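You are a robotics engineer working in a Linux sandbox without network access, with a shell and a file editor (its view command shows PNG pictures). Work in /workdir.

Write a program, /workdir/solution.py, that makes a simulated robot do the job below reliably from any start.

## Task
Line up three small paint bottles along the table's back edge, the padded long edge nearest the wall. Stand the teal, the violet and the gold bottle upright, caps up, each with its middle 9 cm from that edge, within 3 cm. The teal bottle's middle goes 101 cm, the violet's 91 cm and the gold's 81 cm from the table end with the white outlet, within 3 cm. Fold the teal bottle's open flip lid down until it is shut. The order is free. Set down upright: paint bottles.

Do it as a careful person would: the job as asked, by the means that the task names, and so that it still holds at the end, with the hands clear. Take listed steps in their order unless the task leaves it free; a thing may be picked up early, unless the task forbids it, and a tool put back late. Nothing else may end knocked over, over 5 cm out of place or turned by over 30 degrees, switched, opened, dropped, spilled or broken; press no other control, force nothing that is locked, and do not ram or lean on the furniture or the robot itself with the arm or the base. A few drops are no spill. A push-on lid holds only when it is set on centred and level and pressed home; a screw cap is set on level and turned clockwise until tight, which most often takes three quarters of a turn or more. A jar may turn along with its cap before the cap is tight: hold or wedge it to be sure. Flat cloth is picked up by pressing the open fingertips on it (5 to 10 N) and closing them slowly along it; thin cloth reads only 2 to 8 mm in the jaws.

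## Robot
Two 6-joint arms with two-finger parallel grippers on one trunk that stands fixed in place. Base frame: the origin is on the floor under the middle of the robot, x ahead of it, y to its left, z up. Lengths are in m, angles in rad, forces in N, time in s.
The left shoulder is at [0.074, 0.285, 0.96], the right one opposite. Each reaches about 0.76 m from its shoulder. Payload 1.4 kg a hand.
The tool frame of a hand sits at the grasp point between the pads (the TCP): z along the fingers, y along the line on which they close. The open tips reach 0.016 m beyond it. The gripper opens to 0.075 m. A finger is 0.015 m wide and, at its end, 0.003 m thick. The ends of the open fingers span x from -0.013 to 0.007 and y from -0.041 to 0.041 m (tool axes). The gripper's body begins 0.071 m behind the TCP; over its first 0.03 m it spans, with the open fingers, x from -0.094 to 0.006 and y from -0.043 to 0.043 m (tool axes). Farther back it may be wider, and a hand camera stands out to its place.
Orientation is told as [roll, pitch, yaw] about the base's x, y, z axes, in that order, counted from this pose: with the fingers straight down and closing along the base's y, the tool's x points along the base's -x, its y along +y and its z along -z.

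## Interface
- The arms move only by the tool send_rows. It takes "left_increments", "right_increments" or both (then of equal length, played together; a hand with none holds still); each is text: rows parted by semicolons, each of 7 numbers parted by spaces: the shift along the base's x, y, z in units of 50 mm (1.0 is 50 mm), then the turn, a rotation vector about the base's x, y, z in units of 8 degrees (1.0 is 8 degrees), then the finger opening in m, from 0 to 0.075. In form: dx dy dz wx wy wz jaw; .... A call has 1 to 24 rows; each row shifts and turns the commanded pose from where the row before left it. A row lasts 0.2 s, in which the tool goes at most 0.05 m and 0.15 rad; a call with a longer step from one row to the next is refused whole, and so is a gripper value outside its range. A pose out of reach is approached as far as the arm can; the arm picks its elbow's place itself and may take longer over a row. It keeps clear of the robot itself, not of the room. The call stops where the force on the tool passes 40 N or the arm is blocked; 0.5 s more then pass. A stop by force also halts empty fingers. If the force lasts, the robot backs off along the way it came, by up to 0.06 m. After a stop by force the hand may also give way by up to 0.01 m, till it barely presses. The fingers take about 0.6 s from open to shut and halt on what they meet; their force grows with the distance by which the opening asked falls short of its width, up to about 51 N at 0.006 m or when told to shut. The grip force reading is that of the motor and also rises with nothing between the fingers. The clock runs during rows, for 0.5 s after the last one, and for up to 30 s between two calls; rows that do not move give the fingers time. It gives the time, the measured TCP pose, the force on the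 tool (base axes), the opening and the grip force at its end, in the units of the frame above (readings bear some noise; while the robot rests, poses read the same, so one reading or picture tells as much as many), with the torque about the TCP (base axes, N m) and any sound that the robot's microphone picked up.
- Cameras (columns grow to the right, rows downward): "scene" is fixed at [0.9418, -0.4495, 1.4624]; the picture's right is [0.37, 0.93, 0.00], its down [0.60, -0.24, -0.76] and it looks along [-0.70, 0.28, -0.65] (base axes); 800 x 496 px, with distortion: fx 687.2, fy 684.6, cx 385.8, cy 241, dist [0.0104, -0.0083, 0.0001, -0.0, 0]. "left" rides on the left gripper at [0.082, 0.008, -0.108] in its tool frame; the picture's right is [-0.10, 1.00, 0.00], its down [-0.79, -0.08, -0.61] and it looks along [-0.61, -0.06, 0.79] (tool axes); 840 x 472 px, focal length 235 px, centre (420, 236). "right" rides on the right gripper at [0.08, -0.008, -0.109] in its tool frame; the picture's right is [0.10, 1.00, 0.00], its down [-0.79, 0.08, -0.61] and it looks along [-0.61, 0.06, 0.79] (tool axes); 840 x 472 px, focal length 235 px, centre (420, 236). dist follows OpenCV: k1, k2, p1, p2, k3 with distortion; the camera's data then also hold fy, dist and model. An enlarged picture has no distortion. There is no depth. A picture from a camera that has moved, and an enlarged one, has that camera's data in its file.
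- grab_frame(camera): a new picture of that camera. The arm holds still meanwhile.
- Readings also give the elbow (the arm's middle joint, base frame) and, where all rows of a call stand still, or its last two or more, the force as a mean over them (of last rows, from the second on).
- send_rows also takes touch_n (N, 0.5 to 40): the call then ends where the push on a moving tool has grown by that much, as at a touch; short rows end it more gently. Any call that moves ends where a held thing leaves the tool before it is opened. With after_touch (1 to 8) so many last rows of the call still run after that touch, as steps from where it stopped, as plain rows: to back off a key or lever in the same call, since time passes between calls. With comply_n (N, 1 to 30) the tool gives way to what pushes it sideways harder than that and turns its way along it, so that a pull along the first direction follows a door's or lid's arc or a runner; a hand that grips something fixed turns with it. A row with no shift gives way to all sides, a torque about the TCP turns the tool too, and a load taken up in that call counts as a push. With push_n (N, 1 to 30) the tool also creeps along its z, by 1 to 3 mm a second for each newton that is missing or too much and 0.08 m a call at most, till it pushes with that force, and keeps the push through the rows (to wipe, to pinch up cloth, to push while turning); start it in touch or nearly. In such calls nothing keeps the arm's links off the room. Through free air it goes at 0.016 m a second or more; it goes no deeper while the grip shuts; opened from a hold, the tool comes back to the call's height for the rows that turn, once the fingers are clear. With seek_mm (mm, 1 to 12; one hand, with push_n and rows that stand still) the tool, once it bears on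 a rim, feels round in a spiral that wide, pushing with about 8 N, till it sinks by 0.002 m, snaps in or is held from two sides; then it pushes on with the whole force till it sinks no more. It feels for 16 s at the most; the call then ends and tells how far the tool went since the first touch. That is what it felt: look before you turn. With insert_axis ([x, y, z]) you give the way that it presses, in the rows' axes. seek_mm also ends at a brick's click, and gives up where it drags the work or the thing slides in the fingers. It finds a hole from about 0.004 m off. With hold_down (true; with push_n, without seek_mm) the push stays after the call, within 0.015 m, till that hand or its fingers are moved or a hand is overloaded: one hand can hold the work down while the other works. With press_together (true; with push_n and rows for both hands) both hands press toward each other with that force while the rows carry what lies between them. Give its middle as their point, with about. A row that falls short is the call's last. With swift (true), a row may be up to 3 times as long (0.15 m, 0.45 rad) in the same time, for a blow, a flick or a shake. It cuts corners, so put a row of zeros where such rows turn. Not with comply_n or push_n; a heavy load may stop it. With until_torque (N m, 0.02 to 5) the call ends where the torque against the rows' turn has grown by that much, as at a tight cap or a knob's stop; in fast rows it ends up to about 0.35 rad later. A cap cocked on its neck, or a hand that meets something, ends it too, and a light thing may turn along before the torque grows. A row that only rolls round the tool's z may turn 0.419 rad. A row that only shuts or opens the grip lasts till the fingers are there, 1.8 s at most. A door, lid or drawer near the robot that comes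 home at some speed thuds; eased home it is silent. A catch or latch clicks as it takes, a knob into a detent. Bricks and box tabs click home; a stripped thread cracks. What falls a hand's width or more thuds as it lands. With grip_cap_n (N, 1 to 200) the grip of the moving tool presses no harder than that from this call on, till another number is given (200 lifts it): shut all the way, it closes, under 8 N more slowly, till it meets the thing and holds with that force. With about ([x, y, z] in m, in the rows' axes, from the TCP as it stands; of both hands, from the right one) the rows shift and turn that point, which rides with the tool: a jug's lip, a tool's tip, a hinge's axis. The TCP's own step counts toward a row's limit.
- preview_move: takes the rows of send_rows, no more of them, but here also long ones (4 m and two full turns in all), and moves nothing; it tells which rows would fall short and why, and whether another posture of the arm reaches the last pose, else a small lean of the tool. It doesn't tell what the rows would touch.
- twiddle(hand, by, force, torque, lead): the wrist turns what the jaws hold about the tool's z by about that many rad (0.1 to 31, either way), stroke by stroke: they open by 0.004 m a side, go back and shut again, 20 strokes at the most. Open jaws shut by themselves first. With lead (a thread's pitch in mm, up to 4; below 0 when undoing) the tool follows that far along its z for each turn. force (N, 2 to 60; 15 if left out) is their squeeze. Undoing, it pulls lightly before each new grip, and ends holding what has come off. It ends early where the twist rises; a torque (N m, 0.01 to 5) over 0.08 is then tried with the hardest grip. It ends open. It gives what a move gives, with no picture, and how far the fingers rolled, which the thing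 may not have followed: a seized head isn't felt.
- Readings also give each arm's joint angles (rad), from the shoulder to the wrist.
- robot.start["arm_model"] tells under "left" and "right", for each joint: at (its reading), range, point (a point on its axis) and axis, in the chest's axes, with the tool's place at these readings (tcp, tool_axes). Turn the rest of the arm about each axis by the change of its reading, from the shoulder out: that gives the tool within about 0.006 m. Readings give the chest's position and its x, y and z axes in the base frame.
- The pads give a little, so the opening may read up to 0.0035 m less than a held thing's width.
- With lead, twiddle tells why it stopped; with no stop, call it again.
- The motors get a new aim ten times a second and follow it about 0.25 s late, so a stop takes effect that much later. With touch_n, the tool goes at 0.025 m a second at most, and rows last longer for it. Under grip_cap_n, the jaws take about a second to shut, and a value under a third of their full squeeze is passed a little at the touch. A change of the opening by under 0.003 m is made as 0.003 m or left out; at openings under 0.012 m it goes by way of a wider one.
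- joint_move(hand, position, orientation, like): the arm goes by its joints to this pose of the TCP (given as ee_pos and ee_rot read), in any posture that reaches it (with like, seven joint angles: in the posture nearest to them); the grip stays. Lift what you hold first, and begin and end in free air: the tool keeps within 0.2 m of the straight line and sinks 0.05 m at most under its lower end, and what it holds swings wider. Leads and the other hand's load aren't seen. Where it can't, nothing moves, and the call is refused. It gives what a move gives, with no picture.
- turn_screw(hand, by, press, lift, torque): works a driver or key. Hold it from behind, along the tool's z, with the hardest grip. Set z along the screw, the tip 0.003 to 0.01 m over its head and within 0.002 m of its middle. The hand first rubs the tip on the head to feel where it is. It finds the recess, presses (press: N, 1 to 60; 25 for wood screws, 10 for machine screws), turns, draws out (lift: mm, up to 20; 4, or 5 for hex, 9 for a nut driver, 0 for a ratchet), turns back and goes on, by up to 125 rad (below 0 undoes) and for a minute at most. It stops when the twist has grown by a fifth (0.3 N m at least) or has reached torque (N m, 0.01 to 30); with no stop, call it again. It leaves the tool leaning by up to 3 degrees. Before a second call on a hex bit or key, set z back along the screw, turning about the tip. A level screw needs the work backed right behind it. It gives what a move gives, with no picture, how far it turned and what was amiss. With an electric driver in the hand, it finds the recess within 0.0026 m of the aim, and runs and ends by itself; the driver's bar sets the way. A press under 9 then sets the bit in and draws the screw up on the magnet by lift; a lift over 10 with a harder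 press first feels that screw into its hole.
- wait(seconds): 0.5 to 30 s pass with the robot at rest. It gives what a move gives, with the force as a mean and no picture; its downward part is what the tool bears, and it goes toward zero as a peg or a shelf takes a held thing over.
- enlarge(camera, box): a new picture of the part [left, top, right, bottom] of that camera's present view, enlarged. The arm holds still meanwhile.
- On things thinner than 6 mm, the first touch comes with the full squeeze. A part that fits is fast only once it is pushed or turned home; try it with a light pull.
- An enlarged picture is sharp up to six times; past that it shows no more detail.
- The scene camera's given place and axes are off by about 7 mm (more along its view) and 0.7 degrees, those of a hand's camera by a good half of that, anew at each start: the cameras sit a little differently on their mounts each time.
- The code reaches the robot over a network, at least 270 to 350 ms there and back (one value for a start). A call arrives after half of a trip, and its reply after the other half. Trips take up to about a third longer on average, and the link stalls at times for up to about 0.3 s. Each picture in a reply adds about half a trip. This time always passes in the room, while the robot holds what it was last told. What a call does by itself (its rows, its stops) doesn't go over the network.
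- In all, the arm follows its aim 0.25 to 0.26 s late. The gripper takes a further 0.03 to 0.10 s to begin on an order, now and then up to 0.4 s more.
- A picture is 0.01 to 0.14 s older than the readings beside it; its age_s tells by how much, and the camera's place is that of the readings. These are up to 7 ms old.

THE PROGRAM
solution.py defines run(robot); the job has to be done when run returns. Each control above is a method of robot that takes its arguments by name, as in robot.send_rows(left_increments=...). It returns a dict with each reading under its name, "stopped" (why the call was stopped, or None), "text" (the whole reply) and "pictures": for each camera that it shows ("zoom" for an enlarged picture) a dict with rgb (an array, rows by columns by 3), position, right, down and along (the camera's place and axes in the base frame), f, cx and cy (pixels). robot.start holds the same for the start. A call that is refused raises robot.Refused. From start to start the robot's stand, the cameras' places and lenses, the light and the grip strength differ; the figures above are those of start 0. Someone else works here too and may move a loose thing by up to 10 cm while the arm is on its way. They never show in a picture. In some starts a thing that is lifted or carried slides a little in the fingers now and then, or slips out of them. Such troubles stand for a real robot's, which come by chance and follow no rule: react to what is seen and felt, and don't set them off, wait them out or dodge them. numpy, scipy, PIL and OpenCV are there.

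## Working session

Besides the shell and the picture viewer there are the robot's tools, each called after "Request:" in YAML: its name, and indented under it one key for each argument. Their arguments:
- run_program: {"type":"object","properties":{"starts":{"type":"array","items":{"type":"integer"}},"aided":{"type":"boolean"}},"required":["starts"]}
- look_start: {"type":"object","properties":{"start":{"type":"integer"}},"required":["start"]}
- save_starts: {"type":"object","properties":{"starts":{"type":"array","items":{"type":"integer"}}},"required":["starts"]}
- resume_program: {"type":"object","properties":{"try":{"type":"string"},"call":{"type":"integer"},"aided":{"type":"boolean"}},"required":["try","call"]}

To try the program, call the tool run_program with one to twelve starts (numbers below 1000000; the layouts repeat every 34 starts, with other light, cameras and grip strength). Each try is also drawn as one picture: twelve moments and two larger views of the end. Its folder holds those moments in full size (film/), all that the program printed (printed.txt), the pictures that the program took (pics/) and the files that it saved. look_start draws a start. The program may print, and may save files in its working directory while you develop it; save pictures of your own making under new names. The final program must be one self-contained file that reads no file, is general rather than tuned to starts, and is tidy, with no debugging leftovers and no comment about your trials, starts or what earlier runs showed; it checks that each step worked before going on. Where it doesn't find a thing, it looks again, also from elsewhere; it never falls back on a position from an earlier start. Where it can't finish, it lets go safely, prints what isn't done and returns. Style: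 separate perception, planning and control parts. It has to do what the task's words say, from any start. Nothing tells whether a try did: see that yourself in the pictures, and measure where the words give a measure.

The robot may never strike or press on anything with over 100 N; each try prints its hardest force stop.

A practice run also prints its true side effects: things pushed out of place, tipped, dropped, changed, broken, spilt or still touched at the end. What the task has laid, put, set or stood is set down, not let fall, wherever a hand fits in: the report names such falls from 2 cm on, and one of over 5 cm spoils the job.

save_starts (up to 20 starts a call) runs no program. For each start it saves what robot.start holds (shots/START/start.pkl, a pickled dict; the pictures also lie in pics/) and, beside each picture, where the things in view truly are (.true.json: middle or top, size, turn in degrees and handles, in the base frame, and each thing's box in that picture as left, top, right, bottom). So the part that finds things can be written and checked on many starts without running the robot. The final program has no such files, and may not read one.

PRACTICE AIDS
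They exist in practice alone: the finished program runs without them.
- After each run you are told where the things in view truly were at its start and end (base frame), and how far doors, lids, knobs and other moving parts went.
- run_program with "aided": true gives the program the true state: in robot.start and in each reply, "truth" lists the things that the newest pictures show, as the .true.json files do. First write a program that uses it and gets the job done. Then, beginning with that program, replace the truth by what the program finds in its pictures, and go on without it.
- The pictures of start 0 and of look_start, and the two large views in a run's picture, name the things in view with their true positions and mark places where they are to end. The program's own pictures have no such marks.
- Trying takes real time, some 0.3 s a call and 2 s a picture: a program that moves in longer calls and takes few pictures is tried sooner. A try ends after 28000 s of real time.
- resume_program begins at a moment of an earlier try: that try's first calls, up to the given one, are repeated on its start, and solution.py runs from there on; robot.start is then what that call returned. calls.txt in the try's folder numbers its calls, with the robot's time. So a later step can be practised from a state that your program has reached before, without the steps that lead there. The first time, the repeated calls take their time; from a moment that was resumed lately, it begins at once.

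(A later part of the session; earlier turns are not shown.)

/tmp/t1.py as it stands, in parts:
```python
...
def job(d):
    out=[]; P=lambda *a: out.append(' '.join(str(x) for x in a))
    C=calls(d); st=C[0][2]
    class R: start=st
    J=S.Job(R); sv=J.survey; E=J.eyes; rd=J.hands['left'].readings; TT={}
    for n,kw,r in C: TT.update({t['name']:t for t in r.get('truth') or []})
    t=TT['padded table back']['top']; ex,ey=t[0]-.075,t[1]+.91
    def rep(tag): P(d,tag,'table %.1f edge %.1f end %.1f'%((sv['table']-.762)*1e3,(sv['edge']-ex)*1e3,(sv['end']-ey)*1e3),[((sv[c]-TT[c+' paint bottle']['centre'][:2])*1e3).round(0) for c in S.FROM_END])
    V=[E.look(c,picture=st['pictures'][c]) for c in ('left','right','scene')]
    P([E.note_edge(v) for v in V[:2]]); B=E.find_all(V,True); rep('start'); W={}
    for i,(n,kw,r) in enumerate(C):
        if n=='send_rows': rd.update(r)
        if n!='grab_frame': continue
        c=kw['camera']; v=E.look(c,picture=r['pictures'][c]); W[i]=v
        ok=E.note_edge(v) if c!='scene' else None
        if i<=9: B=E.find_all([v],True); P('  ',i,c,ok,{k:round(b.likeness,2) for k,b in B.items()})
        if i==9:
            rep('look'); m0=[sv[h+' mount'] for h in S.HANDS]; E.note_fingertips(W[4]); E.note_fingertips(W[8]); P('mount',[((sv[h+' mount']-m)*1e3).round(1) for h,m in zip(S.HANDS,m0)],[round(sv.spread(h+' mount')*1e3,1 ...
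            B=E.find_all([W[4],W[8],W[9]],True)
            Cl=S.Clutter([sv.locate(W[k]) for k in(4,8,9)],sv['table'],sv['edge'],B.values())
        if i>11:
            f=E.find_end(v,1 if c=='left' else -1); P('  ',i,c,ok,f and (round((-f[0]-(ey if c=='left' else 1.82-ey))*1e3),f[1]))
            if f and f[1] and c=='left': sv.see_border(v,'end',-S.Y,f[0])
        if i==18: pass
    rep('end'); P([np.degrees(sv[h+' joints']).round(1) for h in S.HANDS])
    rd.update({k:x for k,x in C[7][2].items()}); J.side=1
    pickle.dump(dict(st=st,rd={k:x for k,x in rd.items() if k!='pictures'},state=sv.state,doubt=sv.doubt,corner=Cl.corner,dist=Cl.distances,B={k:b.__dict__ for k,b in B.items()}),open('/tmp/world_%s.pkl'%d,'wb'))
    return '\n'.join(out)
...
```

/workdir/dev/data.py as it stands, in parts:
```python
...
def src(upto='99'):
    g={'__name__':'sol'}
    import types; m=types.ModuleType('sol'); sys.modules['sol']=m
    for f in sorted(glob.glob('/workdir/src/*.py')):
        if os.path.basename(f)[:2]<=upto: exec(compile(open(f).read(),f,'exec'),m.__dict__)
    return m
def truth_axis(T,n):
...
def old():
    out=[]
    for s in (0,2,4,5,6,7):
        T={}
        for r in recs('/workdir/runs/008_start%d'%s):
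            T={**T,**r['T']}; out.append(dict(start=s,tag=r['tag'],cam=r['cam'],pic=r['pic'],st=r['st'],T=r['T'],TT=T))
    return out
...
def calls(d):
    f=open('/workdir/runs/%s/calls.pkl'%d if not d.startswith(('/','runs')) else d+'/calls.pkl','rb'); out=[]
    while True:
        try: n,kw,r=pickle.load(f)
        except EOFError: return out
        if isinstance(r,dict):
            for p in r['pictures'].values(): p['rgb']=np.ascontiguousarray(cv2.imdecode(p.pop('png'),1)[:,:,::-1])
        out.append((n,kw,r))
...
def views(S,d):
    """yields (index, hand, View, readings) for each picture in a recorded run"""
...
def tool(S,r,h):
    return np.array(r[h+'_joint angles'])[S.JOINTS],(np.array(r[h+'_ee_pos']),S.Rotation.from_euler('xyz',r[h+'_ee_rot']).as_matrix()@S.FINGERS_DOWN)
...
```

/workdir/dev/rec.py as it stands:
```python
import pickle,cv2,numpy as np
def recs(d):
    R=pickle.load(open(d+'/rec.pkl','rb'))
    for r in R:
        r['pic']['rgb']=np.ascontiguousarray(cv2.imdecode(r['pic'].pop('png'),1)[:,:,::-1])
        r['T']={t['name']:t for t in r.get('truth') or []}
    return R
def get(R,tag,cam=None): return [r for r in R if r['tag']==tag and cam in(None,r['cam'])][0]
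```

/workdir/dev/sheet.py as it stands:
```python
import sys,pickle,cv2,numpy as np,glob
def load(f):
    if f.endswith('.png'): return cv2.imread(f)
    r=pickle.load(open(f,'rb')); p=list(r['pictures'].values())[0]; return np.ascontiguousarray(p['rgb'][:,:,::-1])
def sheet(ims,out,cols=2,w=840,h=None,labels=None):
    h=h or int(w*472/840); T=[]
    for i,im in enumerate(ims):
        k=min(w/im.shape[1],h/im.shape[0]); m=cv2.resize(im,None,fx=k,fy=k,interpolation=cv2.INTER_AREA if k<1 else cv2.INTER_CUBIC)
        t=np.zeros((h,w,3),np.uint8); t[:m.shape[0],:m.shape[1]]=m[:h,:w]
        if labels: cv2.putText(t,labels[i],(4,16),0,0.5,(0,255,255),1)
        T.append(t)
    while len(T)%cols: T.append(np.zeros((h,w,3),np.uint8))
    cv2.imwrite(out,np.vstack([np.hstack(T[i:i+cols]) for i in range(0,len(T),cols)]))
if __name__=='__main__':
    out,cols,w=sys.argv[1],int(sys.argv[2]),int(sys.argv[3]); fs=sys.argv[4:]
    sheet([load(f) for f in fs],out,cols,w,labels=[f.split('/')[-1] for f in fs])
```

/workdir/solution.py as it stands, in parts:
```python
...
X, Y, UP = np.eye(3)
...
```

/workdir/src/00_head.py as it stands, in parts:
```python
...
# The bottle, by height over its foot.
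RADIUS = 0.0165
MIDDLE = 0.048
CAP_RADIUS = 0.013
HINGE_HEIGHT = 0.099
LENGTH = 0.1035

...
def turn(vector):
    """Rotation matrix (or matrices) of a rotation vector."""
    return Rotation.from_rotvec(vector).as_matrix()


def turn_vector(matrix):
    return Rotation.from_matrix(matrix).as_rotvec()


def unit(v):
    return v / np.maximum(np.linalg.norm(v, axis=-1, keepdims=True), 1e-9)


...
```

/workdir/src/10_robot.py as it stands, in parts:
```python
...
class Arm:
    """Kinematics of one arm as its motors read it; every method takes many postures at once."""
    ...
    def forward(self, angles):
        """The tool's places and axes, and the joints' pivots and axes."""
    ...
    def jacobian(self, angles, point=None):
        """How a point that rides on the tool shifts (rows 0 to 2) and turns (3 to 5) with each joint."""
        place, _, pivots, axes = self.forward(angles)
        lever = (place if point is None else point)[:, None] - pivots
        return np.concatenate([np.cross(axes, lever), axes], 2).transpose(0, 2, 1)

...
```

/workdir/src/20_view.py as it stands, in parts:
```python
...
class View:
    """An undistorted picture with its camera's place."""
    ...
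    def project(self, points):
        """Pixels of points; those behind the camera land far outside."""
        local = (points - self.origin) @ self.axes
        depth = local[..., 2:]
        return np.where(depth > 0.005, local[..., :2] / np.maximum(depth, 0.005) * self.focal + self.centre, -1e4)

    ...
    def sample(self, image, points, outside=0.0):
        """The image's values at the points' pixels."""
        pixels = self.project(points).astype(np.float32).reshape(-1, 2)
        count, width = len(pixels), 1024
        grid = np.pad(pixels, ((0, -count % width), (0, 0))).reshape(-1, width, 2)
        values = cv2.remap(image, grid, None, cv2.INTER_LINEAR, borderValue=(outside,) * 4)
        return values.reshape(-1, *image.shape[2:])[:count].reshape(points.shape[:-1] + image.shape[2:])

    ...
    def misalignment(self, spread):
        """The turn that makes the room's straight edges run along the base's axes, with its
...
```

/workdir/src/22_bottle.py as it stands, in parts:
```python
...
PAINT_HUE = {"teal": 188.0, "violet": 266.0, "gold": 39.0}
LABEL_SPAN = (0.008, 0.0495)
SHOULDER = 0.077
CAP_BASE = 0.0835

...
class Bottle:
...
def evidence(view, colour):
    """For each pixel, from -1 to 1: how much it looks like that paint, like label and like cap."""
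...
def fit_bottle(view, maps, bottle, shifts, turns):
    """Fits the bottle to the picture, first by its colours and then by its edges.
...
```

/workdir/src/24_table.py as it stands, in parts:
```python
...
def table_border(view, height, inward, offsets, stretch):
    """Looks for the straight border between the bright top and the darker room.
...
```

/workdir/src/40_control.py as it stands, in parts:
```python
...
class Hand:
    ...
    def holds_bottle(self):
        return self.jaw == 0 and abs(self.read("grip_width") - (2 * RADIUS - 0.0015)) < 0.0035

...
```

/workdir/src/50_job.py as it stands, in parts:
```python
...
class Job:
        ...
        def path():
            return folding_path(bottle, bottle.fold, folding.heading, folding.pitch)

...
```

```bash
cd /workdir && cat > /tmp/t6.py <<'E'
import os; os.environ['OMP_NUM_THREADS']='1'
import sys,time; sys.path.insert(0,'/workdir/dev')
from data import *
from scipy.optimize import least_squares
S=src('50'); S.PAINT_HUE['berry']=328.
D=old()
T=np.arange(-.003,.107,.00025); RR=np.arange(.011,.019,.0001)
def job(k):
    r=D[k]; c=r['cam']; TT=r['TT']
    if c=='scene' or r['st'][c+'_grip_width']<0.04: return []
    v=S.View(r['pic'],c); rot,info=v.misalignment(np.radians(3.5)); v.axes=S.turn(rot)@v.axes
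    obs=[]
    for col in('teal','violet','gold','berry'):
        t=truth_axis(TT,col)
        if t is None: continue
        m,ax=t; px=v.project(m)
        if not(30<px[0]<810 and 20<px[1]<460) or np.linalg.norm(m-v.origin)>.45: continue
        E=S.evidence(v,col); b=S.fit_bottle(v,E,S.Bottle(col,m,ax,col=='teal'),.012*np.eye(3),[]); b=S.fit_bottle(v,E,b,.004*np.eye(3),[])
        if b.likeness>.4: obs.append((col,m,b.middle-v.origin,ax))
    if len(obs)<2: return []
    def res(p):
        o=v.origin+p[:3]; R=S.turn(p[3:6]); out=[]
        for col,m,s,ax in obs: out+=list(np.cross(S.unit(R@s),S.unit(m-o))/.003)
        return np.r_[out,p[3:6]/np.radians(.25)]
    q=least_squares(res,np.zeros(6)); cov=np.linalg.inv(q.jac.T@q.jac); o=v.origin+q.x[:3]; out=[]
    for col,m,s,ax in obs:
        d=np.linalg.norm(m-o)
        if q.cost>3 or np.sqrt(S.unit(s)@cov[:3,:3]@S.unit(s))/d>.02 or d>.3: continue
        mid=v.origin+S.unit(s)*d; tc=v.origin-mid; e1=S.unit(tc-ax*(tc@ax)); e2=np.cross(ax,e1); dist=tc@e1
        def slope(P,Tn):
            st=v.project(P+Tn*1e-3)-v.project(P); st=S.unit(st); nx,ny=st[...,1],-st[...,0]
            xx,xy,yy=np.moveaxis(v.sample(v.slopes,P),-1,0); return np.sqrt(np.maximum(xx*nx*nx+2*xy*nx*ny+yy*ny*ny,0)).mean(-1)
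        a=np.linspace(-1,1,15)[:,None]; prof=[]
        for R in(.0161,.0128): prof.append(slope(mid+(T[:,None,None]-.048)*ax+R*(np.cos(a)*e1+np.sin(a)*e2),-np.sin(a)*e1+np.cos(a)*e2))
        rad=[]
        for lo,hi in((.01,.045),(.052,.074),(.087,.098)):
            h=np.linspace(lo,hi,12)[:,None]; pk=[]
            for sg in(-1,1):
                an=sg*np.arccos(RR/dist)[:,None,None]; pk.append(RR[slope(mid+(h-.048)*ax+RR[:,None,None]*(np.cos(an)*e1+np.sin(an)*e2),ax).argmax()])
            rad.append(np.mean(pk))
        out.append((col,ax[2]>.9,d,np.degrees(np.arccos(S.unit(tc)@ax)),prof,rad))
    return out
from multiprocessing import Pool
with Pool(2) as P: R=sum(P.map(job,range(len(D))),[])
for col,up,d,an,prof,rad in sorted(R,key=lambda r:(r[1],r[0],r[2])):
    pk=lambda p,lo,hi:(lambda m:T[m][p[m].argmax()]*1e3)((T>lo)&(T<hi))
    print(col,int(up),'d%.2f an%.0f'%(d,an),'foot %.1f lab %.1f %.1f capb %.1f top %.1f'%(pk(prof[0],-.003,.004),pk(prof[0],.005,.014),pk(prof[0],.044,.055),pk(prof[1],.08,.088),pk(prof[1],.094,.107)),np.array(rad)*1e3)
E
python /tmp/t6.py
```

```text
gold 0 d0.16 an13 foot -2.8 lab 5.0 45.8 capb 86.5 top 94.0 [14.85 15.3  14.05]
gold 0 d0.17 an19 foot -2.8 lab 13.3 44.0 capb 84.3 top 106.8 [17.45 16.05 14.35]
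gold 0 d0.17 an29 foot 0.8 lab 8.8 50.5 capb 82.8 top 103.0 [16.05 14.45 11.95]
gold 0 d0.18 an28 foot 1.5 lab 8.3 50.0 capb 83.0 top 103.8 [16.35 14.85 11.5 ]
gold 0 d0.18 an28 foot 3.8 lab 7.3 50.8 capb 83.3 top 104.0 [16.35 12.65 11.35]
gold 0 d0.22 an37 foot 1.8 lab 10.0 50.3 capb 83.3 top 103.3 [16.2 14.5 12.8]
teal 0 d0.18 an40 foot 2.5 lab 9.5 49.5 capb 83.0 top 97.3 [13.5  13.75 13.1 ]
teal 0 d0.18 an39 foot 3.3 lab 9.8 49.3 capb 82.5 top 96.8 [16.05 14.9  13.1 ]
teal 0 d0.19 an39 foot 2.8 lab 9.0 49.3 capb 83.0 top 97.5 [13.45 13.7  13.1 ]
teal 0 d0.19 an41 foot 3.5 lab 9.3 49.5 capb 82.5 top 97.3 [13.35 13.75 13.1 ]
teal 0 d0.19 an39 foot 3.3 lab 9.8 49.5 capb 82.5 top 97.0 [13.45 13.75 13.1 ]
teal 0 d0.20 an39 foot 3.8 lab 10.5 49.8 capb 82.5 top 97.0 [13.4 13.7 13. ]
teal 0 d0.23 an45 foot 3.0 lab 9.3 49.3 capb 82.3 top 97.8 [15.35 13.95 12.95]
teal 0 d0.24 an45 foot 3.3 lab 9.8 49.8 capb 82.5 top 97.0 [15.3  14.   12.75]
violet 0 d0.17 an27 foot -0.2 lab 5.0 49.3 capb 83.5 top 105.3 [16.1  15.25 12.35]
violet 0 d0.18 an27 foot 0.5 lab 5.0 48.8 capb 83.5 top 105.0 [14.7  15.35 12.35]
violet 0 d0.18 an27 foot 2.0 lab 5.0 49.5 capb 83.3 top 105.3 [16.  15.  12.2]
violet 0 d0.18 an26 foot 0.0 lab 5.0 49.0 capb 83.3 top 99.3 [16.   15.2  12.35]
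violet 0 d0.18 an27 foot 2.3 lab 5.0 48.8 capb 83.3 top 105.0 [16.05 15.45 12.5 ]
violet 0 d0.19 an26 foot 1.5 lab 5.0 50.3 capb 83.0 top 99.8 [15.85 15.05 12.2 ]
violet 0 d0.23 an37 foot -1.5 lab 6.5 49.0 capb 83.0 top 100.5 [16.25 14.95 13.1 ]
violet 0 d0.23 an36 foot -1.2 lab 7.5 49.8 capb 82.8 top 104.3 [16.4  14.75 11.4 ]
violet 0 d0.26 an57 foot 1.3 lab 9.5 50.5 capb 84.3 top 99.8 [16.8 16.  12.2]
violet 0 d0.26 an58 foot 2.3 lab 9.5 49.3 capb 82.5 top 97.8 [14.5  14.15 13.15]
violet 0 d0.27 an58 foot 1.3 lab 10.0 51.5 capb 86.0 top 101.5 [16.7  15.9  12.65]
violet 0 d0.28 an59 foot 1.3 lab 9.3 49.3 capb 82.8 top 98.0 [13.8  15.65 12.6 ]
violet 0 d0.28 an57 foot 1.3 lab 9.0 49.3 capb 82.8 top 102.5 [14.2  14.15 12.7 ]
berry 1 d0.30 an40 foot 0.8 lab 8.3 49.0 capb 83.0 top 103.3 [16.35 15.95 12.55]
berry 1 d0.30 an40 foot 0.8 lab 8.0 49.3 capb 82.8 top 103.0 [16.2  15.8  12.45]
gold 1 d0.21 an20 foot 0.5 lab 13.8 48.8 capb 82.3 top 105.5 [14.2  15.65 14.85]
gold 1 d0.21 an23 foot 3.8 lab 5.0 49.0 capb 82.3 top 104.3 [15.5  15.65 12.85]
gold 1 d0.21 an21 foot -1.7 lab 5.0 48.0 capb 81.3 top 96.8 [13.95 15.7  13.95]
gold 1 d0.22 an19 foot 3.8 lab 5.0 50.3 capb 82.0 top 97.0 [13.05 14.95 13.4 ]
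gold 1 d0.22 an20 foot -0.2 lab 5.0 47.5 capb 81.8 top 97.0 [12.7  15.65 15.  ]
gold 1 d0.23 an19 foot 2.0 lab 5.0 48.8 capb 83.0 top 99.0 [14.9  15.55 15.25]
gold 1 d0.29 an38 foot 0.5 lab 7.8 49.0 capb 82.5 top 103.5 [15.75 15.95 12.6 ]
gold 1 d0.30 an41 foot 0.5 lab 8.3 49.0 capb 83.0 top 103.5 [16.3  15.95 12.6 ]
gold 1 d0.30 an40 foot 1.0 lab 8.3 48.8 capb 82.8 top 103.3 [16.2 16.  12.6]
violet 1 d0.27 an37 foot 2.8 lab 5.0 48.8 capb 85.0 top 106.0 [16.95 16.05 13.2 ]
violet 1 d0.30 an41 foot 0.5 lab 8.5 49.3 capb 83.3 top 103.5 [15.15 15.9  12.6 ]
```

```bash
cd /workdir && sed -i 's/^RADIUS = 0.0165/RADIUS = 0.016/; s/^CAP_RADIUS = 0.013/CAP_RADIUS = 0.0127/; s/^HINGE_HEIGHT = 0.099/HINGE_HEIGHT = 0.098/; s/^LENGTH = 0.1035/LENGTH = 0.103/' src/00_head.py && sed -i 's/^LABEL_SPAN = (0.008, 0.0495)/LABEL_SPAN = (0.0087, 0.0493)/; s/^CAP_BASE = 0.0835/CAP_BASE = 0.0828/' src/22_bottle.py && sed -i 's/(2 \* RADIUS - 0.0015)/(2 * RADIUS - 0.0005)/' src/40_control.py && python /tmp/t5.py 'pass' | awk '{printf "%s | ", $0} END {print ""}'; python /tmp/t1.py | grep -v '^  '; python /tmp/t4.py | cut -c1-250
```

```text
lying teal 0.15 0.21 6 1.001 0.006 | lying teal 0.21 0.28 1 1.015 0.0 | lying teal 0.28 0.36 3 1.01 0.003 | lying teal 0.36 0.5 13 1.006 0.006 | lying violet 0.15 0.21 6 1.013 0.005 | lying violet 0.21 0.28 4 1.002 0.012 | lying violet 0.28 0.36 12 1.004 0.005 | lying violet 0.36 0.5 7 1.011 0.003 | lying gold 0.15 0.21 5 1.012 0.022 | lying gold 0.21 0.28 1 1.023 0.0 | lying gold 0.28 0.36 5 0.998 0.001 | lying gold 0.36 0.5 1 1.001 0.0 | up teal 0.28 0.36 4 1.01 0.002 | up teal 0.36 0.5 1 1.013 0.0 | up violet 0.28 0.36 5 1.002 0.003 | up violet 0.36 0.5 6 1.006 0.002 | up gold 0.15 0.21 1 1.012 0.0 | up gold 0.21 0.28 5 1.003 0.008 | up gold 0.28 0.36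 4 0.991 0.009 | up gold 0.36 0.5 8 0.999 0.003 | up berry 0.28 0.36 6 1.005 0.004 | all 1.0051 1.0043 0.009 | 
[True, True]
012_start0 start table 3.9 edge -5.6 end -860.0 [array([-6.,  2.]), array([-6.,  3.]), array([-9.,  4.])]
012_start0 look table 3.2 edge -3.7 end -860.0 [array([-4.,  1.]), array([-4.,  2.]), array([-4.,  2.])]
mount [array([-5.1,  1.7, -0.8]), array([-0.6,  0.3, -2.9])] [np.float64(1.5), np.float64(1.5)]
012_start0 tips table 4.7 edge -1.6 end -860.0 [array([-2.,  3.]), array([-2.,  3.]), array([-2.,  3.])]
012_start0 end table 6.0 edge -1.9 end 0.3 [array([-4.,  2.]), array([-4.,  2.]), array([-4.,  3.])]
[array([ 0.4,  0.2, -0.7,  1.1,  0.8,  1. ]), array([-0.8,  0.4, -0.5,  1.2, -3.3,  1.7])]
[True, True]
012_start1 start table -3.5 edge -5.8 end -910.0 [array([-4.,  5.]), array([-3.,  5.]), array([-3.,  4.])]
012_start1 look table -0.5 edge -6.2 end -910.0 [array([-4.,  8.]), array([-4.,  4.]), array([-4.,  5.])]
mount [array([-1.4, -4.5,  2.5]), array([-2.3, -2.7,  0.5])] [np.float64(2.9), np.float64(1.5)]
012_start1 tips table 0.0 edge -4.9 end -910.0 [array([-4.,  4.]), array([-3.,  1.]), array([-3.,  2.])]
012_start1 end table 1.0 edge -5.5 end 16.1 [array([-6.,  2.]), array([-5.,  1.]), array([-5.,  2.])]
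[array([ 0.1,  0.7, -1.2,  4.2,  0.1, -2.2]), array([-0.8, -0.6,  1.5, -0.4, -1.6,  5.6])]
[True, True]
012_start5 start table -9.4 edge -2.2 end -910.0 [array([-1., -2.]), array([0., 2.]), array([1., 1.])]
012_start5 look table -3.2 edge -2.1 end -910.0 [array([0., 4.]), array([1., 2.]), array([0., 2.])]
mount [array([-0.7, -0.1, -0.2]), array([-2.7, -0.2, -2.9])] [np.float64(3.8), np.float64(1.5)]
012_start5 tips table -1.7 edge -0.8 end -910.0 [array([1., 4.]), array([2., 1.]), array([2., 1.])]
012_start5 end table 0.7 edge -2.6 end 22.1 [array([-2.,  1.]), array([-1., -0.]), array([-2.,  0.])]
[array([ 0.5,  0.9, -0.7,  4.4,  2.3, -2.3]), array([-1.1,  0. ,  0.6, -0.8, -2.7,  2.1])]
[True, True]
012_start12 start table 2.8 edge -3.0 end -860.0 [array([-3.,  2.]), array([-3.,  4.]), array([-3.,  3.])]
012_start12 look table 2.3 edge -2.8 end -860.0 [array([-2.,  4.]), array([-2.,  2.]), array([-2.,  2.])]
mount [array([-1.6,  1.4,  2.9]), array([ 1.2, -1.2,  2.5])] [np.float64(1.4), np.float64(2.9)]
012_start12 tips table 0.8 edge -2.3 end -860.0 [array([-1.,  5.]), array([0., 3.]), array([-0.,  3.])]
012_start12 end table 3.1 edge 0.2 end 7.1 [array([-1.,  4.]), array([0., 3.]), array([0., 3.])]
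[array([ 0.4,  0.6, -0.5,  0.5,  1.6, -3.7]), array([ 0.3,  0.6, -1. ,  1.2, -0.3,  0.1])]
012_start0 0 ang [0.81 0.38 1.49 1.27 1.56 0.81] rotres [ 0.4 -0.7 -0. ] corr [6. 0. 3.] more [ 3.  2. -6.] [-0. -0.  0.] cost 0.0 size [('b', 1.019)] True False
012_start0 6 ang [ 0.9  -0.12  1.64  1.27  1.94  0.82] rotres [ 0.5 -0.6  0.1] corr [4. 2. 7.] more [ 1. -1. -4.] [-0.1 -0.1  0.1] cost 0.3 size [('t', 1.023), ('v', 1.032), ('g', 1.005), ('b', 1.014)] False False
012_start0 8 ang [ 0.13 -0.54  1.94  1.29  1.61  0.11] rotres [ 0.3 -0.6 -0.1] corr [4. 1. 8.] more [ 1.  0. -4.] [-0.  -0.1  0.1] cost 0.8 size [('t', 1.021), ('v', 1.024), ('g', 1.006), ('b', 1.016)] True True
012_start0 11 ang [-1.3  -0.56  1.89  1.42  1.13 -0.79] rotres [-0.1 -0.5 -0. ] corr [4. 1. 9.] more [ 2.  2. -5.] [-0. -0. -0.] cost 0.6 size [('g', 1.008), ('b', 1.013)] True True
012_start0 13 ang [-1.43 -0.06  1.63  1.2   1.16 -0.77] rotres [-0.3 -0.5 -0. ] corr [5. 2. 8.] more [  5.  -3. -10.] [ 0.  0. -0.] cost 0.0 size [('b', 1.025)] True False
table 0.7680317816727885 [ 0.4  0.2 -0.6  1.1  0.7  1.1] [-7.663  2.757 -1.81 ]
012_start1 0 ang [0.55 0.28 1.62 1.23 1.58 0.55] rotres [ 0.3 -0.7 -0.1] corr [1. 5. 3.] more [11. -0.  2.] [-0. -0.  0.] cost 0.0 size [] True False
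012_start1 6 ang [ 0.89 -0.15  1.67  1.24  1.95  0.86] rotres [ 0.5 -0.9 -0.1] corr [ 2. 10.  2.] more [ 9. -0. -5.] [-0.  0.  0.] cost 0.1 size [('t', 1.039), ('v', 1.044), ('g', 1.011), ('b', 1.028)] True False
012_start1 8 ang [ 0.13 -0.56  1.95  1.25  1.61  0.17] rotres [ 0.3 -0.5 -0.1] corr [-1.  4.  5.] more [ 8. -3. -5.] [-0.  -0.   0.1] cost 0.7 size [('t', 1.029), ('v', 1.044), ('b', 1.019)] True True
012_start1 11 ang [-1.   -0.55  1.92  1.24  1.27 -0.45] rotres [-0.3 -0.5 -0.1] corr [ 1. -2.  4.] more [ 6. -6. -8.] [ 0. -0. -0.] cost 0.6 size [('v', 1.019), ('g', 1.008), ('b', 1.019)] True True
012_start1 13 ang [-1.27 -0.07  1.63  1.09  1.25 -0.55] rotres [-0.6 -0.4 -0. ] corr [ 3. -1.  2.] more [ 11. -12. -10.] [-0.  0.  0.] cost 0.0 size [('b', 1.021)] True False
table 0.7630942442050914 [ 0.1  0.7 -1.2  4.2  0.  -2.2] [-6.11  -1.864  5.692]
012_start5 0 ang [0.71 0.17 1.52 1.44 1.57 0.71] rotres [ 0.3 -0.4 -0. ] corr [ 5. 10.  5.] more [ 9. -1. -1.] [ 0.1 -0.   0. ] cost 0.1 size [('b', 1.017)] True True
012_start5 6 ang [ 0.89 -0.16  1.67  1.23  1.92  0.87] rotres [ 0.6 -0.3  0. ] corr [ 3. 15.  5.] more [ 7. -0. -6.] [ 0.  -0.   0.1] cost 0.3 size [('t', 1.019), ('v', 1.044), ('g', 1.012), ('b', 1.015)] False True
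012_start5 8 ang [ 0.13 -0.58  1.96  1.23  1.58  0.16] rotres [ 0.4 -0.3 -0.3] corr [-2.  9. 10.] more [ 5. -4. -7.] [-0.  -0.1  0.1] cost 1.0 size [('t', 1.022), ('v', 1.032), ('g', 1.012), ('b', 1.014)] True True
012_start5 11 ang [-1.3  -0.61  1.92  1.35  1.12 -0.72] rotres [ 0.2 -0.4  0. ] corr [-2. -3. 11.] more [  4. -13.  -9.] [ 0. -0.  0.] cost 0.7 size [('v', 1.024), ('g', 1.006), ('b', 1.012)] True True
012_start5 13 ang [-1.45 -0.1   1.67  1.13  1.14 -0.71] rotres [-0.3 -0.3  0. ] corr [ 0. -2.  9.] more [  9. -19. -11.] [ 0.  0. -0.] cost 0.0 size [('b', 1.023)] True False
table 0.7627666442694624 [ 0.5  0.9 -0.7  4.5  2.3 -2.3] [-9.84   0.049 -1.437]
012_start12 0 ang [0.8  0.35 1.52 1.26 1.57 0.8 ] rotres [ 0.4 -1.  -0.2] corr [ 2.  9. -6.] more [ 3. -2. -5.] [ 0.  0. -0.] cost 0.0 size [('b', 1.015)] True False
012_start12 6 ang [ 0.89 -0.12  1.64  1.28  1.92  0.89] rotres [ 0.5 -1.  -0. ] corr [ 5. 10. -4.] more [ 1. -4. -3.] [-0.  -0.   0.1] cost 0.4 size [('t', 1.013), ('v', 1.042), ('g', 1.009), ('b', 1.013)] False False
012_start12 8 ang [ 0.11 -0.54  1.94  1.28  1.58  0.18] rotres [ 0.3 -0.9 -0.1] corr [ 4. 11. -1.] more [ 0. -4. -4.] [ 0.  -0.1  0.1] cost 0.6 size [('t', 1.018), ('v', 1.018), ('g', 1.008), ('b', 1.013)] True True
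012_start12 11 ang [-1.28 -0.56  1.9   1.4   1.12 -0.69] rotres [-0.3 -0.6 -0.1] corr [-3. 11.  0.] more [ 0. -3. -6.] [-0. -0. -0.] cost 0.4 size [('g', 1.006), ('b', 1.019)] True True
012_start12 13 ang [-1.43 -0.07  1.63  1.2   1.15 -0.69] rotres [-0.5 -0.5 -0.2] corr [-4. 11. -1.] more [  3.  -7. -10.] [ 0.  0. -0.] cost 0.0 size [('b', 1.016)] True False
table 0.765241438958594 [ 0.4  0.6 -0.5  0.5  1.6 -3.7] [-1.697  1.7    3.37 ]
```

```bash
cd /workdir && sed -i 's/        if i<=9: B=E.find_all/        if i<=13 or i in(19,20,22): B=E.find_all/' /tmp/t1.py && python /tmp/t1.py | cut -c1-200
```

```text
[True, True]
012_start0 start table 3.9 edge -5.6 end -860.0 [array([-6.,  2.]), array([-6.,  3.]), array([-9.,  4.])]
   2 right True {'gold': np.float64(0.56), 'violet': np.float64(0.44), 'teal': np.float64(0.43)}
   4 right False {'gold': np.float64(0.58), 'violet': np.float64(0.42), 'teal': np.float64(0.44)}
   6 left False {'gold': np.float64(0.49), 'violet': np.float64(0.35), 'teal': np.float64(0.4)}
   8 left True {'gold': np.float64(0.48), 'violet': np.float64(0.37), 'teal': np.float64(0.4)}
   9 scene None {'gold': np.float64(0.59), 'violet': np.float64(0.46), 'teal': np.float64(0.53)}
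012_start0 look table 3.2 edge -3.7 end -860.0 [array([-4.,  1.]), array([-4.,  2.]), array([-4.,  2.])]
mount [array([-5.1,  1.7, -0.8]), array([-0.6,  0.3, -2.9])] [np.float64(1.5), np.float64(1.5)]
012_start0 tips table 4.7 edge -1.6 end -860.0 [array([-2.,  3.]), array([-2.,  3.]), array([-2.,  3.])]
   11 left True {'gold': np.float64(0.53)}
   13 left True {}
   13 left True (1, True)
   15 left True (1, True)
   17 left False (1, True)
   20 right True {'gold': np.float64(0.27), 'violet': np.float64(0.45), 'teal': np.float64(0.44)}
   20 right True (-482, False)
   22 right True {'teal': np.float64(0.5)}
   22 right True (-3, True)
   24 right True (-314, False)
   26 right True (-310, False)
012_start0 end table 7.2 edge -2.2 end 0.4 [array([-2.,  0.]), array([-4.,  2.]), array([-4.,  3.])]
[array([ 0.4,  0.4, -1.1,  1.4,  0.8,  1.1]), array([-0.9,  0.4, -0.6,  1.3, -3.3,  1.6])]
[True, True]
012_start1 start table -3.5 edge -5.8 end -910.0 [array([-4.,  5.]), array([-3.,  5.]), array([-3.,  4.])]
   2 right True {'gold': np.float64(0.24), 'violet': np.float64(0.38), 'teal': np.float64(0.39)}
   4 right True {'gold': np.float64(0.54), 'violet': np.float64(0.33), 'teal': np.float64(0.36)}
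   6 left True {'gold': np.float64(0.52), 'violet': np.float64(0.34), 'teal': np.float64(0.37)}
   8 left True {'gold': np.float64(0.52), 'violet': np.float64(0.35), 'teal': np.float64(0.39)}
   9 scene None {'gold': np.float64(0.6), 'violet': np.float64(0.53), 'teal': np.float64(0.53)}
012_start1 look table -0.5 edge -6.2 end -910.0 [array([-4.,  8.]), array([-4.,  4.]), array([-4.,  5.])]
mount [array([-1.4, -4.5,  2.5]), array([-2.3, -2.7,  0.5])] [np.float64(2.9), np.float64(1.5)]
012_start1 tips table 0.0 edge -4.9 end -910.0 [array([-4.,  4.]), array([-3.,  1.]), array([-3.,  2.])]
   11 left True {'gold': np.float64(0.54), 'violet': np.float64(0.43)}
   13 left True {}
   13 left True (20, True)
   15 left True (-150, False)
   17 left True (13, True)
   20 right True {'violet': np.float64(0.41), 'teal': np.float64(0.39)}
   20 right True (-15, False)
   22 right True {}
   22 right True (-11, False)
   24 right True (-317, False)
   26 right True (-7, True)
012_start1 end table 1.2 edge -5.5 end 16.2 [array([-5.,  3.]), array([-5.,  2.]), array([-5.,  3.])]
[array([ 0.1,  0.5, -1.1,  4.3,  0.1, -2.3]), array([-0.7, -0.4,  1.4, -0.5, -1.6,  5.7])]
[True, True]
012_start5 start table -9.4 edge -2.2 end -910.0 [array([-1., -2.]), array([0., 2.]), array([1., 1.])]
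   2 right True {'gold': np.float64(0.51), 'violet': np.float64(0.35), 'teal': np.float64(0.36)}
   4 right False {'gold': np.float64(0.53), 'violet': np.float64(0.34), 'teal': np.float64(0.33)}
   6 left False {'gold': np.float64(0.51), 'violet': np.float64(0.37), 'teal': np.float64(0.41)}
   8 left True {'gold': np.float64(0.52), 'violet': np.float64(0.4), 'teal': np.float64(0.42)}
   9 scene None {'gold': np.float64(0.54), 'violet': np.float64(0.39), 'teal': np.float64(0.37)}
012_start5 look table -3.2 edge -2.1 end -910.0 [array([0., 4.]), array([1., 2.]), array([0., 2.])]
mount [array([-0.7, -0.1, -0.2]), array([-2.7, -0.2, -2.9])] [np.float64(3.8), np.float64(1.5)]
012_start5 tips table -1.7 edge -0.8 end -910.0 [array([1., 4.]), array([2., 1.]), array([2., 1.])]
   11 left True {'gold': np.float64(0.56), 'violet': np.float64(0.36)}
   13 left True {}
   13 left True (-136, False)
   15 left True (-142, False)
   17 left True (22, True)
   20 right True {'violet': np.float64(0.38), 'teal': np.float64(0.35)}
   20 right True (-8, False)
   22 right True {}
   22 right True (-7, False)
   24 right True (-311, False)
   26 right True (-7, True)
012_start5 end table -0.1 edge -2.6 end 23.4 [array([0., 3.]), array([-0.,  1.]), array([-1.,  1.])]
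[array([ 0.3,  0.6, -0.5,  4.6,  2.3, -2.5]), array([-1. ,  0.1,  0.6, -1. , -2.7,  2.2])]
[True, True]
012_start12 start table 2.8 edge -3.0 end -860.0 [array([-3.,  2.]), array([-3.,  4.]), array([-3.,  3.])]
   2 right True {'gold': np.float64(0.53), 'violet': np.float64(0.41), 'teal': np.float64(0.42)}
   4 right False {'gold': np.float64(0.59), 'violet': np.float64(0.4), 'teal': np.float64(0.43)}
   6 left False {'gold': np.float64(0.52), 'violet': np.float64(0.38), 'teal': np.float64(0.42)}
   8 left True {'gold': np.float64(0.49), 'violet': np.float64(0.39), 'teal': np.float64(0.42)}
   9 scene None {'gold': np.float64(0.57), 'violet': np.float64(0.49), 'teal': np.float64(0.5)}
012_start12 look table 2.3 edge -2.8 end -860.0 [array([-2.,  4.]), array([-2.,  2.]), array([-2.,  2.])]
mount [array([-1.6,  1.4,  2.9]), array([ 1.2, -1.2,  2.5])] [np.float64(1.4), np.float64(2.9)]
012_start12 tips table 0.8 edge -2.3 end -860.0 [array([-1.,  5.]), array([0., 3.]), array([-0.,  3.])]
   11 left True {'gold': np.float64(0.53)}
   13 left True {}
   13 left True (7, True)
   15 left True (8, True)
   17 left False (7, True)
   20 right True {'violet': np.float64(0.44), 'teal': np.float64(0.43)}
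   20 right True (-476, False)
   22 right True {'teal': np.float64(0.51)}
   22 right True (4, True)
   24 right True (-307, False)
   26 right True (-307, False)
012_start12 end table 3.1 edge -0.1 end 7.0 [array([-0.,  4.]), array([1., 3.]), array([1., 3.])]
[array([ 0.4,  0.6, -0.5,  0.5,  1.6, -3.7]), array([ 0.2,  0.5, -1. ,  1.3, -0.3,  0. ])]
```

```bash
cd /workdir && cat > dev/pnp.py <<'E'
"""dev: true camera poses (lines + bottle bearings) for recorded views -> /tmp/pnp.pkl"""
import os; os.environ['OMP_NUM_THREADS']='1'
import sys,time; sys.path.insert(0,'/workdir/dev')
from data import *
from scipy.optimize import least_squares
S=src('50'); S.PAINT_HUE['berry']=328.
D=[]
for r in old():
    if r['cam']!='scene': D.append(('008_%d'%r['start'],r['tag'],r['cam'],S.View(r['pic'],r['cam']),r['st'],r['TT'],r['T']))
ST={'008_%d'%s:pickle.load(open('/workdir/shots/%d/start.pkl'%s,'rb')) for s in (0,2,4,5,6,7)}
for s in (0,1,5,12):
    d='012_start%d'%s; C=calls(d); TT={}; ST['012_%d'%s]=C[0][2]
    for n,kw,r in C: TT.update({t['name']:t for t in r.get('truth') or []})
    for i,c,v,r,T in views(S,d):
        if c!='scene': D.append(('012_%d'%s,i,c,v,r,TT,TT))
def job(k):
    run,tag,c,v,st,TT,T=D[k]; ra=v.axes.copy(); ro=v.origin.copy()
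    rot,info=v.misalignment(np.radians(3.5)); v.axes=S.turn(rot)@v.axes
    r2,info=v.misalignment(np.radians(1)); v.axes=S.turn(r2)@v.axes; rot=S.turn_vector(v.axes@ra.T)
    t=TT['padded table back']['top']; ex,ey=t[0]-.075,t[1]+.91
    obs=[]
    for col in('teal','violet','gold','berry') if st[c+'_grip_width']>.04 else ():
        t=truth_axis(T if col+' paint bottle' in T else {},col)
        if t is None: continue
        m,ax=t; px=v.project(m)
        if not(30<px[0]<810 and 20<px[1]<460) or np.linalg.norm(m-v.origin)>.7: continue
        E=S.evidence(v,col); b=S.fit_bottle(v,E,S.Bottle(col,m,ax,col=='teal'),.014*np.eye(3),[]); b=S.fit_bottle(v,E,b,.004*np.eye(3),[])
        if b.likeness>.33: obs.append((col,m,b.middle-v.origin))
    e=f=None
    if run[:3]=='012':
        e=S.table_border(v,.762,S.X,ex+np.arange(-.05,.05,.001),v.origin[1]+np.arange(-.3,.3,.004))
        if c=='left' and tag>=8: f=S.table_border(v,.762,-S.Y,-ey+np.arange(-.06,.06,.001),ex+np.arange(0.14,.35,.004))
        if c=='left' and tag>=15: f=S.table_border(v,.762,-S.Y,-ey+np.arange(-.06,.06,.001),ex+np.arange(0.0,.35,.004))
        if c=='right' and tag>=22: f=S.table_border(v,.762,S.Y,ey-1.82+np.arange(-.04,.04,.001),ex+np.arange(0.0,.35,.002)); f=f and (-f[0],f[1])
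    return dict(run=run,tag=tag,cam=c,ang=tool(S,st,c)[0],tool=tool(S,st,c)[1],origin=ro,rot=rot,info=info,obs=obs,e=e,f=f,ex=ex,ey=ey,held=st[c+'_grip_width']<.04)
from multiprocessing import Pool
with Pool(2) as P: R=P.map(job,range(len(D)))
pickle.dump((R,{k:{a:s[a] for a in('arm_model','chest position')} for k,s in ST.items()}),open('/tmp/pnp.pkl','wb'))
print(len(R),sum(len(r['obs']) for r in R))
E
python dev/pnp.py; python - <<'E'
import pickle,numpy as np
np.set_printoptions(precision=3,suppress=True,linewidth=200)
R,ST=pickle.load(open('/tmp/pnp.pkl','rb'))
for k,x in ST['012_0']['arm_model']['left'].items(): print(k,np.array(x))
E
```

```text
278 279
at [0.812 0.378 0.    1.488 1.27  1.564 0.81 ]
range [[-2.583  3.019]
 [-1.536  2.059]
 [ 0.     0.   ]
 [ 0.035  3.054]
 [-1.536  1.536]
 [ 0.035  3.107]
 [-2.059  2.059]]
point [[ 0.06   0.3   -0.041]
 [ 0.074  0.285  0.   ]
 [ 0.074  0.285  0.   ]
 [ 0.141  0.215  0.245]
 [ 0.314  0.032  0.231]
 [ 0.342  0.003  0.158]
 [ 0.314  0.031  0.122]]
axis [[ 0.     0.    -1.   ]
 [ 0.726  0.688  0.   ]
 [ 0.     0.     0.   ]
 [ 0.726  0.688  0.   ]
 [ 0.726  0.688  0.   ]
 [ 0.688 -0.726  0.005]
 [ 0.002  0.009  1.   ]]
slides [False False False False False False False]
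tcp [ 0.27   0.03  -0.009]
tool_axes [[-1.     0.002  0.002]
 [ 0.002  1.    -0.009]
 [-0.002 -0.009 -1.   ]]
```

```bash
cd /workdir && cat > dev/errfit.py <<'E'
"""dev: which systematic terms explain the cameras' true poses"""
import sys; sys.path.insert(0,'/workdir/dev')
from data import *
S=src('50')
R,ST=pickle.load(open('/tmp/pnp.pkl','rb'))
def skew(v): return np.array([[0,-v[2],v[1]],[v[2],0,-v[0]],[-v[1],v[0],0]])
def torques(arm,q):
    p,ax,pv,an=(a[0] for a in arm.forward(q[None]))
    masses=[((pv[1]+pv[2])/2,1.2,2),((pv[2]+pv[3])/2,1.0,3),(pv[4],.4,4),(p+ax@[-.035,0,-.12],.8,6)]
    return np.array([sum(np.cross(c-pv[j],[0,0,-9.81*m])@an[j] for c,m,n in masses if j<n) for j in range(6)])
def build(terms,sp=.0015,sr=.2):
    groups={}
    for r in R: groups.setdefault((r['run'],r['cam']),[]).append(r)
    out=[]
    for (run,c),rs in groups.items():
        arm=S.Arm(ST[run]['arm_model'][c],np.array(ST[run]['chest position'])); A=[];G=[];y=[];N=[]
        for r in rs:
            J=arm.jacobian(r['ang'][None],r['origin'][None])[0]; ax=r['tool'][1]; Z=np.zeros((3,3))
            M=np.block([[ax,Z],[Z,ax]]); L=np.hstack([J,M]); tq=torques(arm,r['ang'])
            g=dict(flex=(J*tq)[:,1:],back=(J*np.tanh(tq/.05))[:,4:],mrot=M[:,3:],mshift=M[:,:3],mean=J)
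            g=np.hstack([g[t] for t in terms]+[np.zeros((6,0))])
            H=[np.hstack([Z,np.eye(3)])]; z=[r['rot']]; n=[np.linalg.inv(r['info'])+np.radians(.1)**2*np.eye(3)]
            for col,m,s in r['obs']:
                B=np.linalg.svd(s[None])[2][1:]; d=np.linalg.norm(s)
                H.append(np.hstack([B,B@-skew(s)])); z.append(B@(m-r['origin']-s)-B@skew(s)@r['rot']); n.append(np.eye(2)*(.0007**2+(.002*d)**2))
            for b,u,t in((r['e'],S.X,r['ex']),(r['f'],-S.Y,-r['ey'] if c=='left' else 1.82-r['ey'])):
                if b:
                    h=r['origin'][2]-.762; sl=(b[0]-r['origin']@u)/h; w=u+sl*S.UP; s=sl*h*u-h*S.UP
                    H.append(np.r_[w,w@-skew(s)][None]); z.append([t-b[0]-w@skew(s)@r['rot']]); n.append(np.eye(1)*(.001**2+(.002*h*(1+sl*sl))**2))
            from scipy.linalg import block_diag
            H=np.vstack(H); A.append(H@L); G.append(H@g); y.append(np.concatenate(z)); N.append(block_diag(*n)+H@np.diag([sp]*3+[np.radians(sr)]*3)**2@H.T)
        out.append((run,c,arm,A,G,y,N,rs))
    return out
from scipy.linalg import block_diag
def prior(arm,sj=(1.2,3,4,5,2.5,3.5),tip=.008):
    P=np.diag(np.r_[np.radians(sj),[.0035]*3,np.radians([.4]*3)]**2)
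    H=np.hstack([arm.jacobian(arm.home[None])[0,:3],np.zeros((3,6))]); return P-P@H.T@np.linalg.solve(H@P@H.T+tip**2*np.eye(3),H@P)
def fit(terms,show=False,pk={},**kw):
    D=build(terms,**kw); keep=[np.ones(len(d[3]),bool) for d in D]
    for it in range(3):
        I=0;b=0;W=[]
        for (run,c,arm,A,G,y,N,rs),k in zip(D,keep):
            Nn=block_diag(*[n*(1 if kk else 30) for n,kk in zip(N,k)]); A_,G_,y_=np.vstack(A),np.vstack(G),np.concatenate(y); P=prior(arm,**pk)
            w=np.linalg.inv(A_@P@A_.T+Nn); I=I+G_.T@w@G_; b=b+G_.T@w@y_; W.append((A_,G_,y_,w,P))
        I=I+np.eye(len(b))/.05**2; g=np.linalg.solve(I,b); nll=0; X=[]
        for i,(A_,G_,y_,w,P) in enumerate(W):
            e=y_-G_@g; x=P@A_.T@w@e; X.append(x); nll+=e@w@e-np.linalg.slogdet(w)[1]
            run,c,arm,A,G,y,N,rs=D[i]
            chi=np.array([(lambda e:e@np.linalg.solve(n,e)/len(e))(yy-a@x-gg@g) for a,gg,yy,n in zip(A,G,y,N)])
            if it<2: keep[i]=chi<6
    print(terms,kw,pk,'nll %.0f'%nll,'out',sum((~k).sum() for k in keep),'\n   g',g*1e3,'\n   sd',np.sqrt(np.diag(np.linalg.inv(I)))*1e3)
    if show:
        for d,x in zip(D,X): print(d[0],d[1][0],np.degrees(x[:6]).round(1),(x[6:9]*1e3).round(1),np.degrees(x[9:]).round(1),'home err',(d[2].jacobian(d[2].home[None])[0,:3]@x[:6]*1e3).round(0))
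if __name__=='__main__':
    np.set_printoptions(precision=1)
    for t in([],['flex'],['back'],['mrot'],['mshift'],['flex','back'],['flex','mrot'],['flex','back','mrot','mshift']): fit(t)
    fit(['flex','back','mrot'],True)
E
python dev/errfit.py
```

```text
[] {} {} nll -13548 out 32 
   g [] 
   sd []
['flex'] {} {} nll -13746 out 27 
   g [  1.1   5.6  15.4 -12.5 156.5] 
   sd [ 0.1  0.7  1.6  4.2 37.4]
['back'] {} {} nll -13579 out 31 
   g [-2.1 28. ] 
   sd [0.6 3.4]
['mrot'] {} {} nll -13619 out 32 
   g [  2.7 -13.6  15.1] 
   sd [1.7 1.7 6.3]
['mshift'] {} {} nll -13563 out 32 
   g [-2.8 -1.8 -0.8] 
   sd [0.9 0.9 1. ]
['flex', 'back'] {} {} nll -13811 out 27 
   g [ 1.1  5.3 13.6 46.1  1.9 -9.8 21.1] 
   sd [ 0.1  0.7  1.7  9.  49.9  1.3  4.5]
['flex', 'mrot'] {} {} nll -13846 out 28 
   g [  1.    5.7  16.8 -13.1 157.    1.9 -16.   13.2] 
   sd [ 0.1  0.7  1.7  4.2 37.4  1.7  1.7  6.3]
['flex', 'back', 'mrot', 'mshift'] {} {} nll -13903 out 28 
   g [  1.1   5.9  15.7  27.3   2.4  -6.9  21.2   1.7 -13.3  11.1  -4.3  -0.3  -1.1] 
   sd [ 0.1  0.7  1.7  9.4 49.9  1.4  4.5  1.7  1.8 12.5  0.9  1.8  1. ]
['flex', 'back', 'mrot'] {} {} nll -13878 out 28 
   g [  1.    5.4  15.4  32.    2.5  -7.3  21.6   2.  -13.2  13. ] 
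   sd [ 0.1  0.7  1.7  9.3 49.9  1.4  4.5  1.7  1.8  6.3]
008_0 l [ 0.3 -0.6 -1.2  0.6  0.9  1.3] [-8.5  2.8 -0. ] [-0.  -0.  -0.1] home err [ 3. -2.  8.]
008_0 r [-0.7 -0.4 -1.1  0.2 -2.2  0.7] [-1.3 -0.5 -2.1] [ 0.  -0.2  0. ] home err [4. 1. 5.]
008_2 l [-0.2  1.2 -4.3  5.6  0.5 -3.4] [-2.1  0.3  6.3] [-0.1 -0.1  0. ] home err [-1.  7. 13.]
008_2 r [-0.8  2.3 -4.6  4.9 -1.1 -0.4] [-2.4  0.9  2.9] [ 0.1 -0.  -0. ] home err [ 1. -1. 10.]
008_4 l [ 0.5 -1.3 -0.2 -1.2 -0.   0.1] [ 1.   3.1 -5.9] [-0.   0.4 -0.1] home err [ 3. -6.  7.]
008_4 r [ 0.4 -0.6 -1.4  0.6  1.6  1.5] [ 0.5  2.5 -2.2] [-0.3  0.4 -0.1] home err [ 5. -1.  8.]
008_5 l [ 0.1  2.  -5.5  6.4  2.5 -2.2] [-3.  -0.5  5.2] [0.3 0.2 0.1] home err [ 1. 10. 14.]
008_5 r [-0.7 -1.2  0.  -1.7 -2.3  1.7] [-1.8 -0.3 -5.8] [0.1 0.6 0. ] home err [7. 0. 3.]
008_6 l [ 1.1 -3.8  3.7 -7.8 -0.2  2.6] [-4.4  3.  -4.4] [ 0.2  0.8 -0.2] home err [  7. -17.   0.]
008_6 r [ 0.2 -0.2 -2.1  2.2  0.7 -2.9] [1.6 5.3 0.9] [ 0.   0.5 -0.2] home err [ 1. -4. 10.]
008_7 l [ 0.5 -2.3  1.6 -3.4  0.3  3.6] [-5.   3.5 -3.6] [ 0.  -0.2 -0.2] home err [ 4. -8.  3.]
008_7 r [ 1.  -0.1 -2.4  1.8  2.7 -5.5] [-6.2  6.2  8.1] [ 0.   0.9 -0.2] home err [ 4. -6. 10.]
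012_0 r [-0.2  0.7 -1.1  0.6 -2.   1.2] [-1.5 -3.3 -1.5] [-0.6 -1.1  0.1] home err [5. 3. 0.]
012_0 l [ 0.   0.8 -1.8  0.4  1.   1.2] [-5.5  4.3 -0.2] [ 0.2 -0.3 -0.2] home err [ 6. -4.  2.]
012_1 r [ 0.   0.1 -0.6 -0.2 -0.8  5.2] [-1.7 -7.9 -1.4] [-0.4 -0.5  0.3] home err [2. 7. 2.]
012_1 l [ 0.3  0.   0.7  1.9  0.9 -1.2] [-14.6  -5.9   1.2] [ 0.6 -0.5  0.2] home err [-9.  8. -2.]
012_5 r [-0.5  0.1 -1.6 -0.5 -2.3  1.7] [ 1.6 -5.1 -3.3] [-0.2  0.2  0.2] home err [ 9. -1.  4.]
012_5 l [ 0.1 -0.5  1.2  2.7  2.7 -1.8] [-14.8  -7.7  -2.9] [ 0.2 -0.2  0.2] home err [-7. 17. -2.]
012_12 r [ 0.4 -0.2 -0.  -0.4  0.5 -0.7] [ 0.  -1.3  0.6] [-0.7 -0.2  0. ] home err [ 1. -0.  0.]
012_12 l [ 0.5  0.5  0.2 -1.4  2.4 -2.9] [-2.1 -0.6 -1.2] [ 0.6 -0.5  0.1] home err [ 6.  2. -6.]
```

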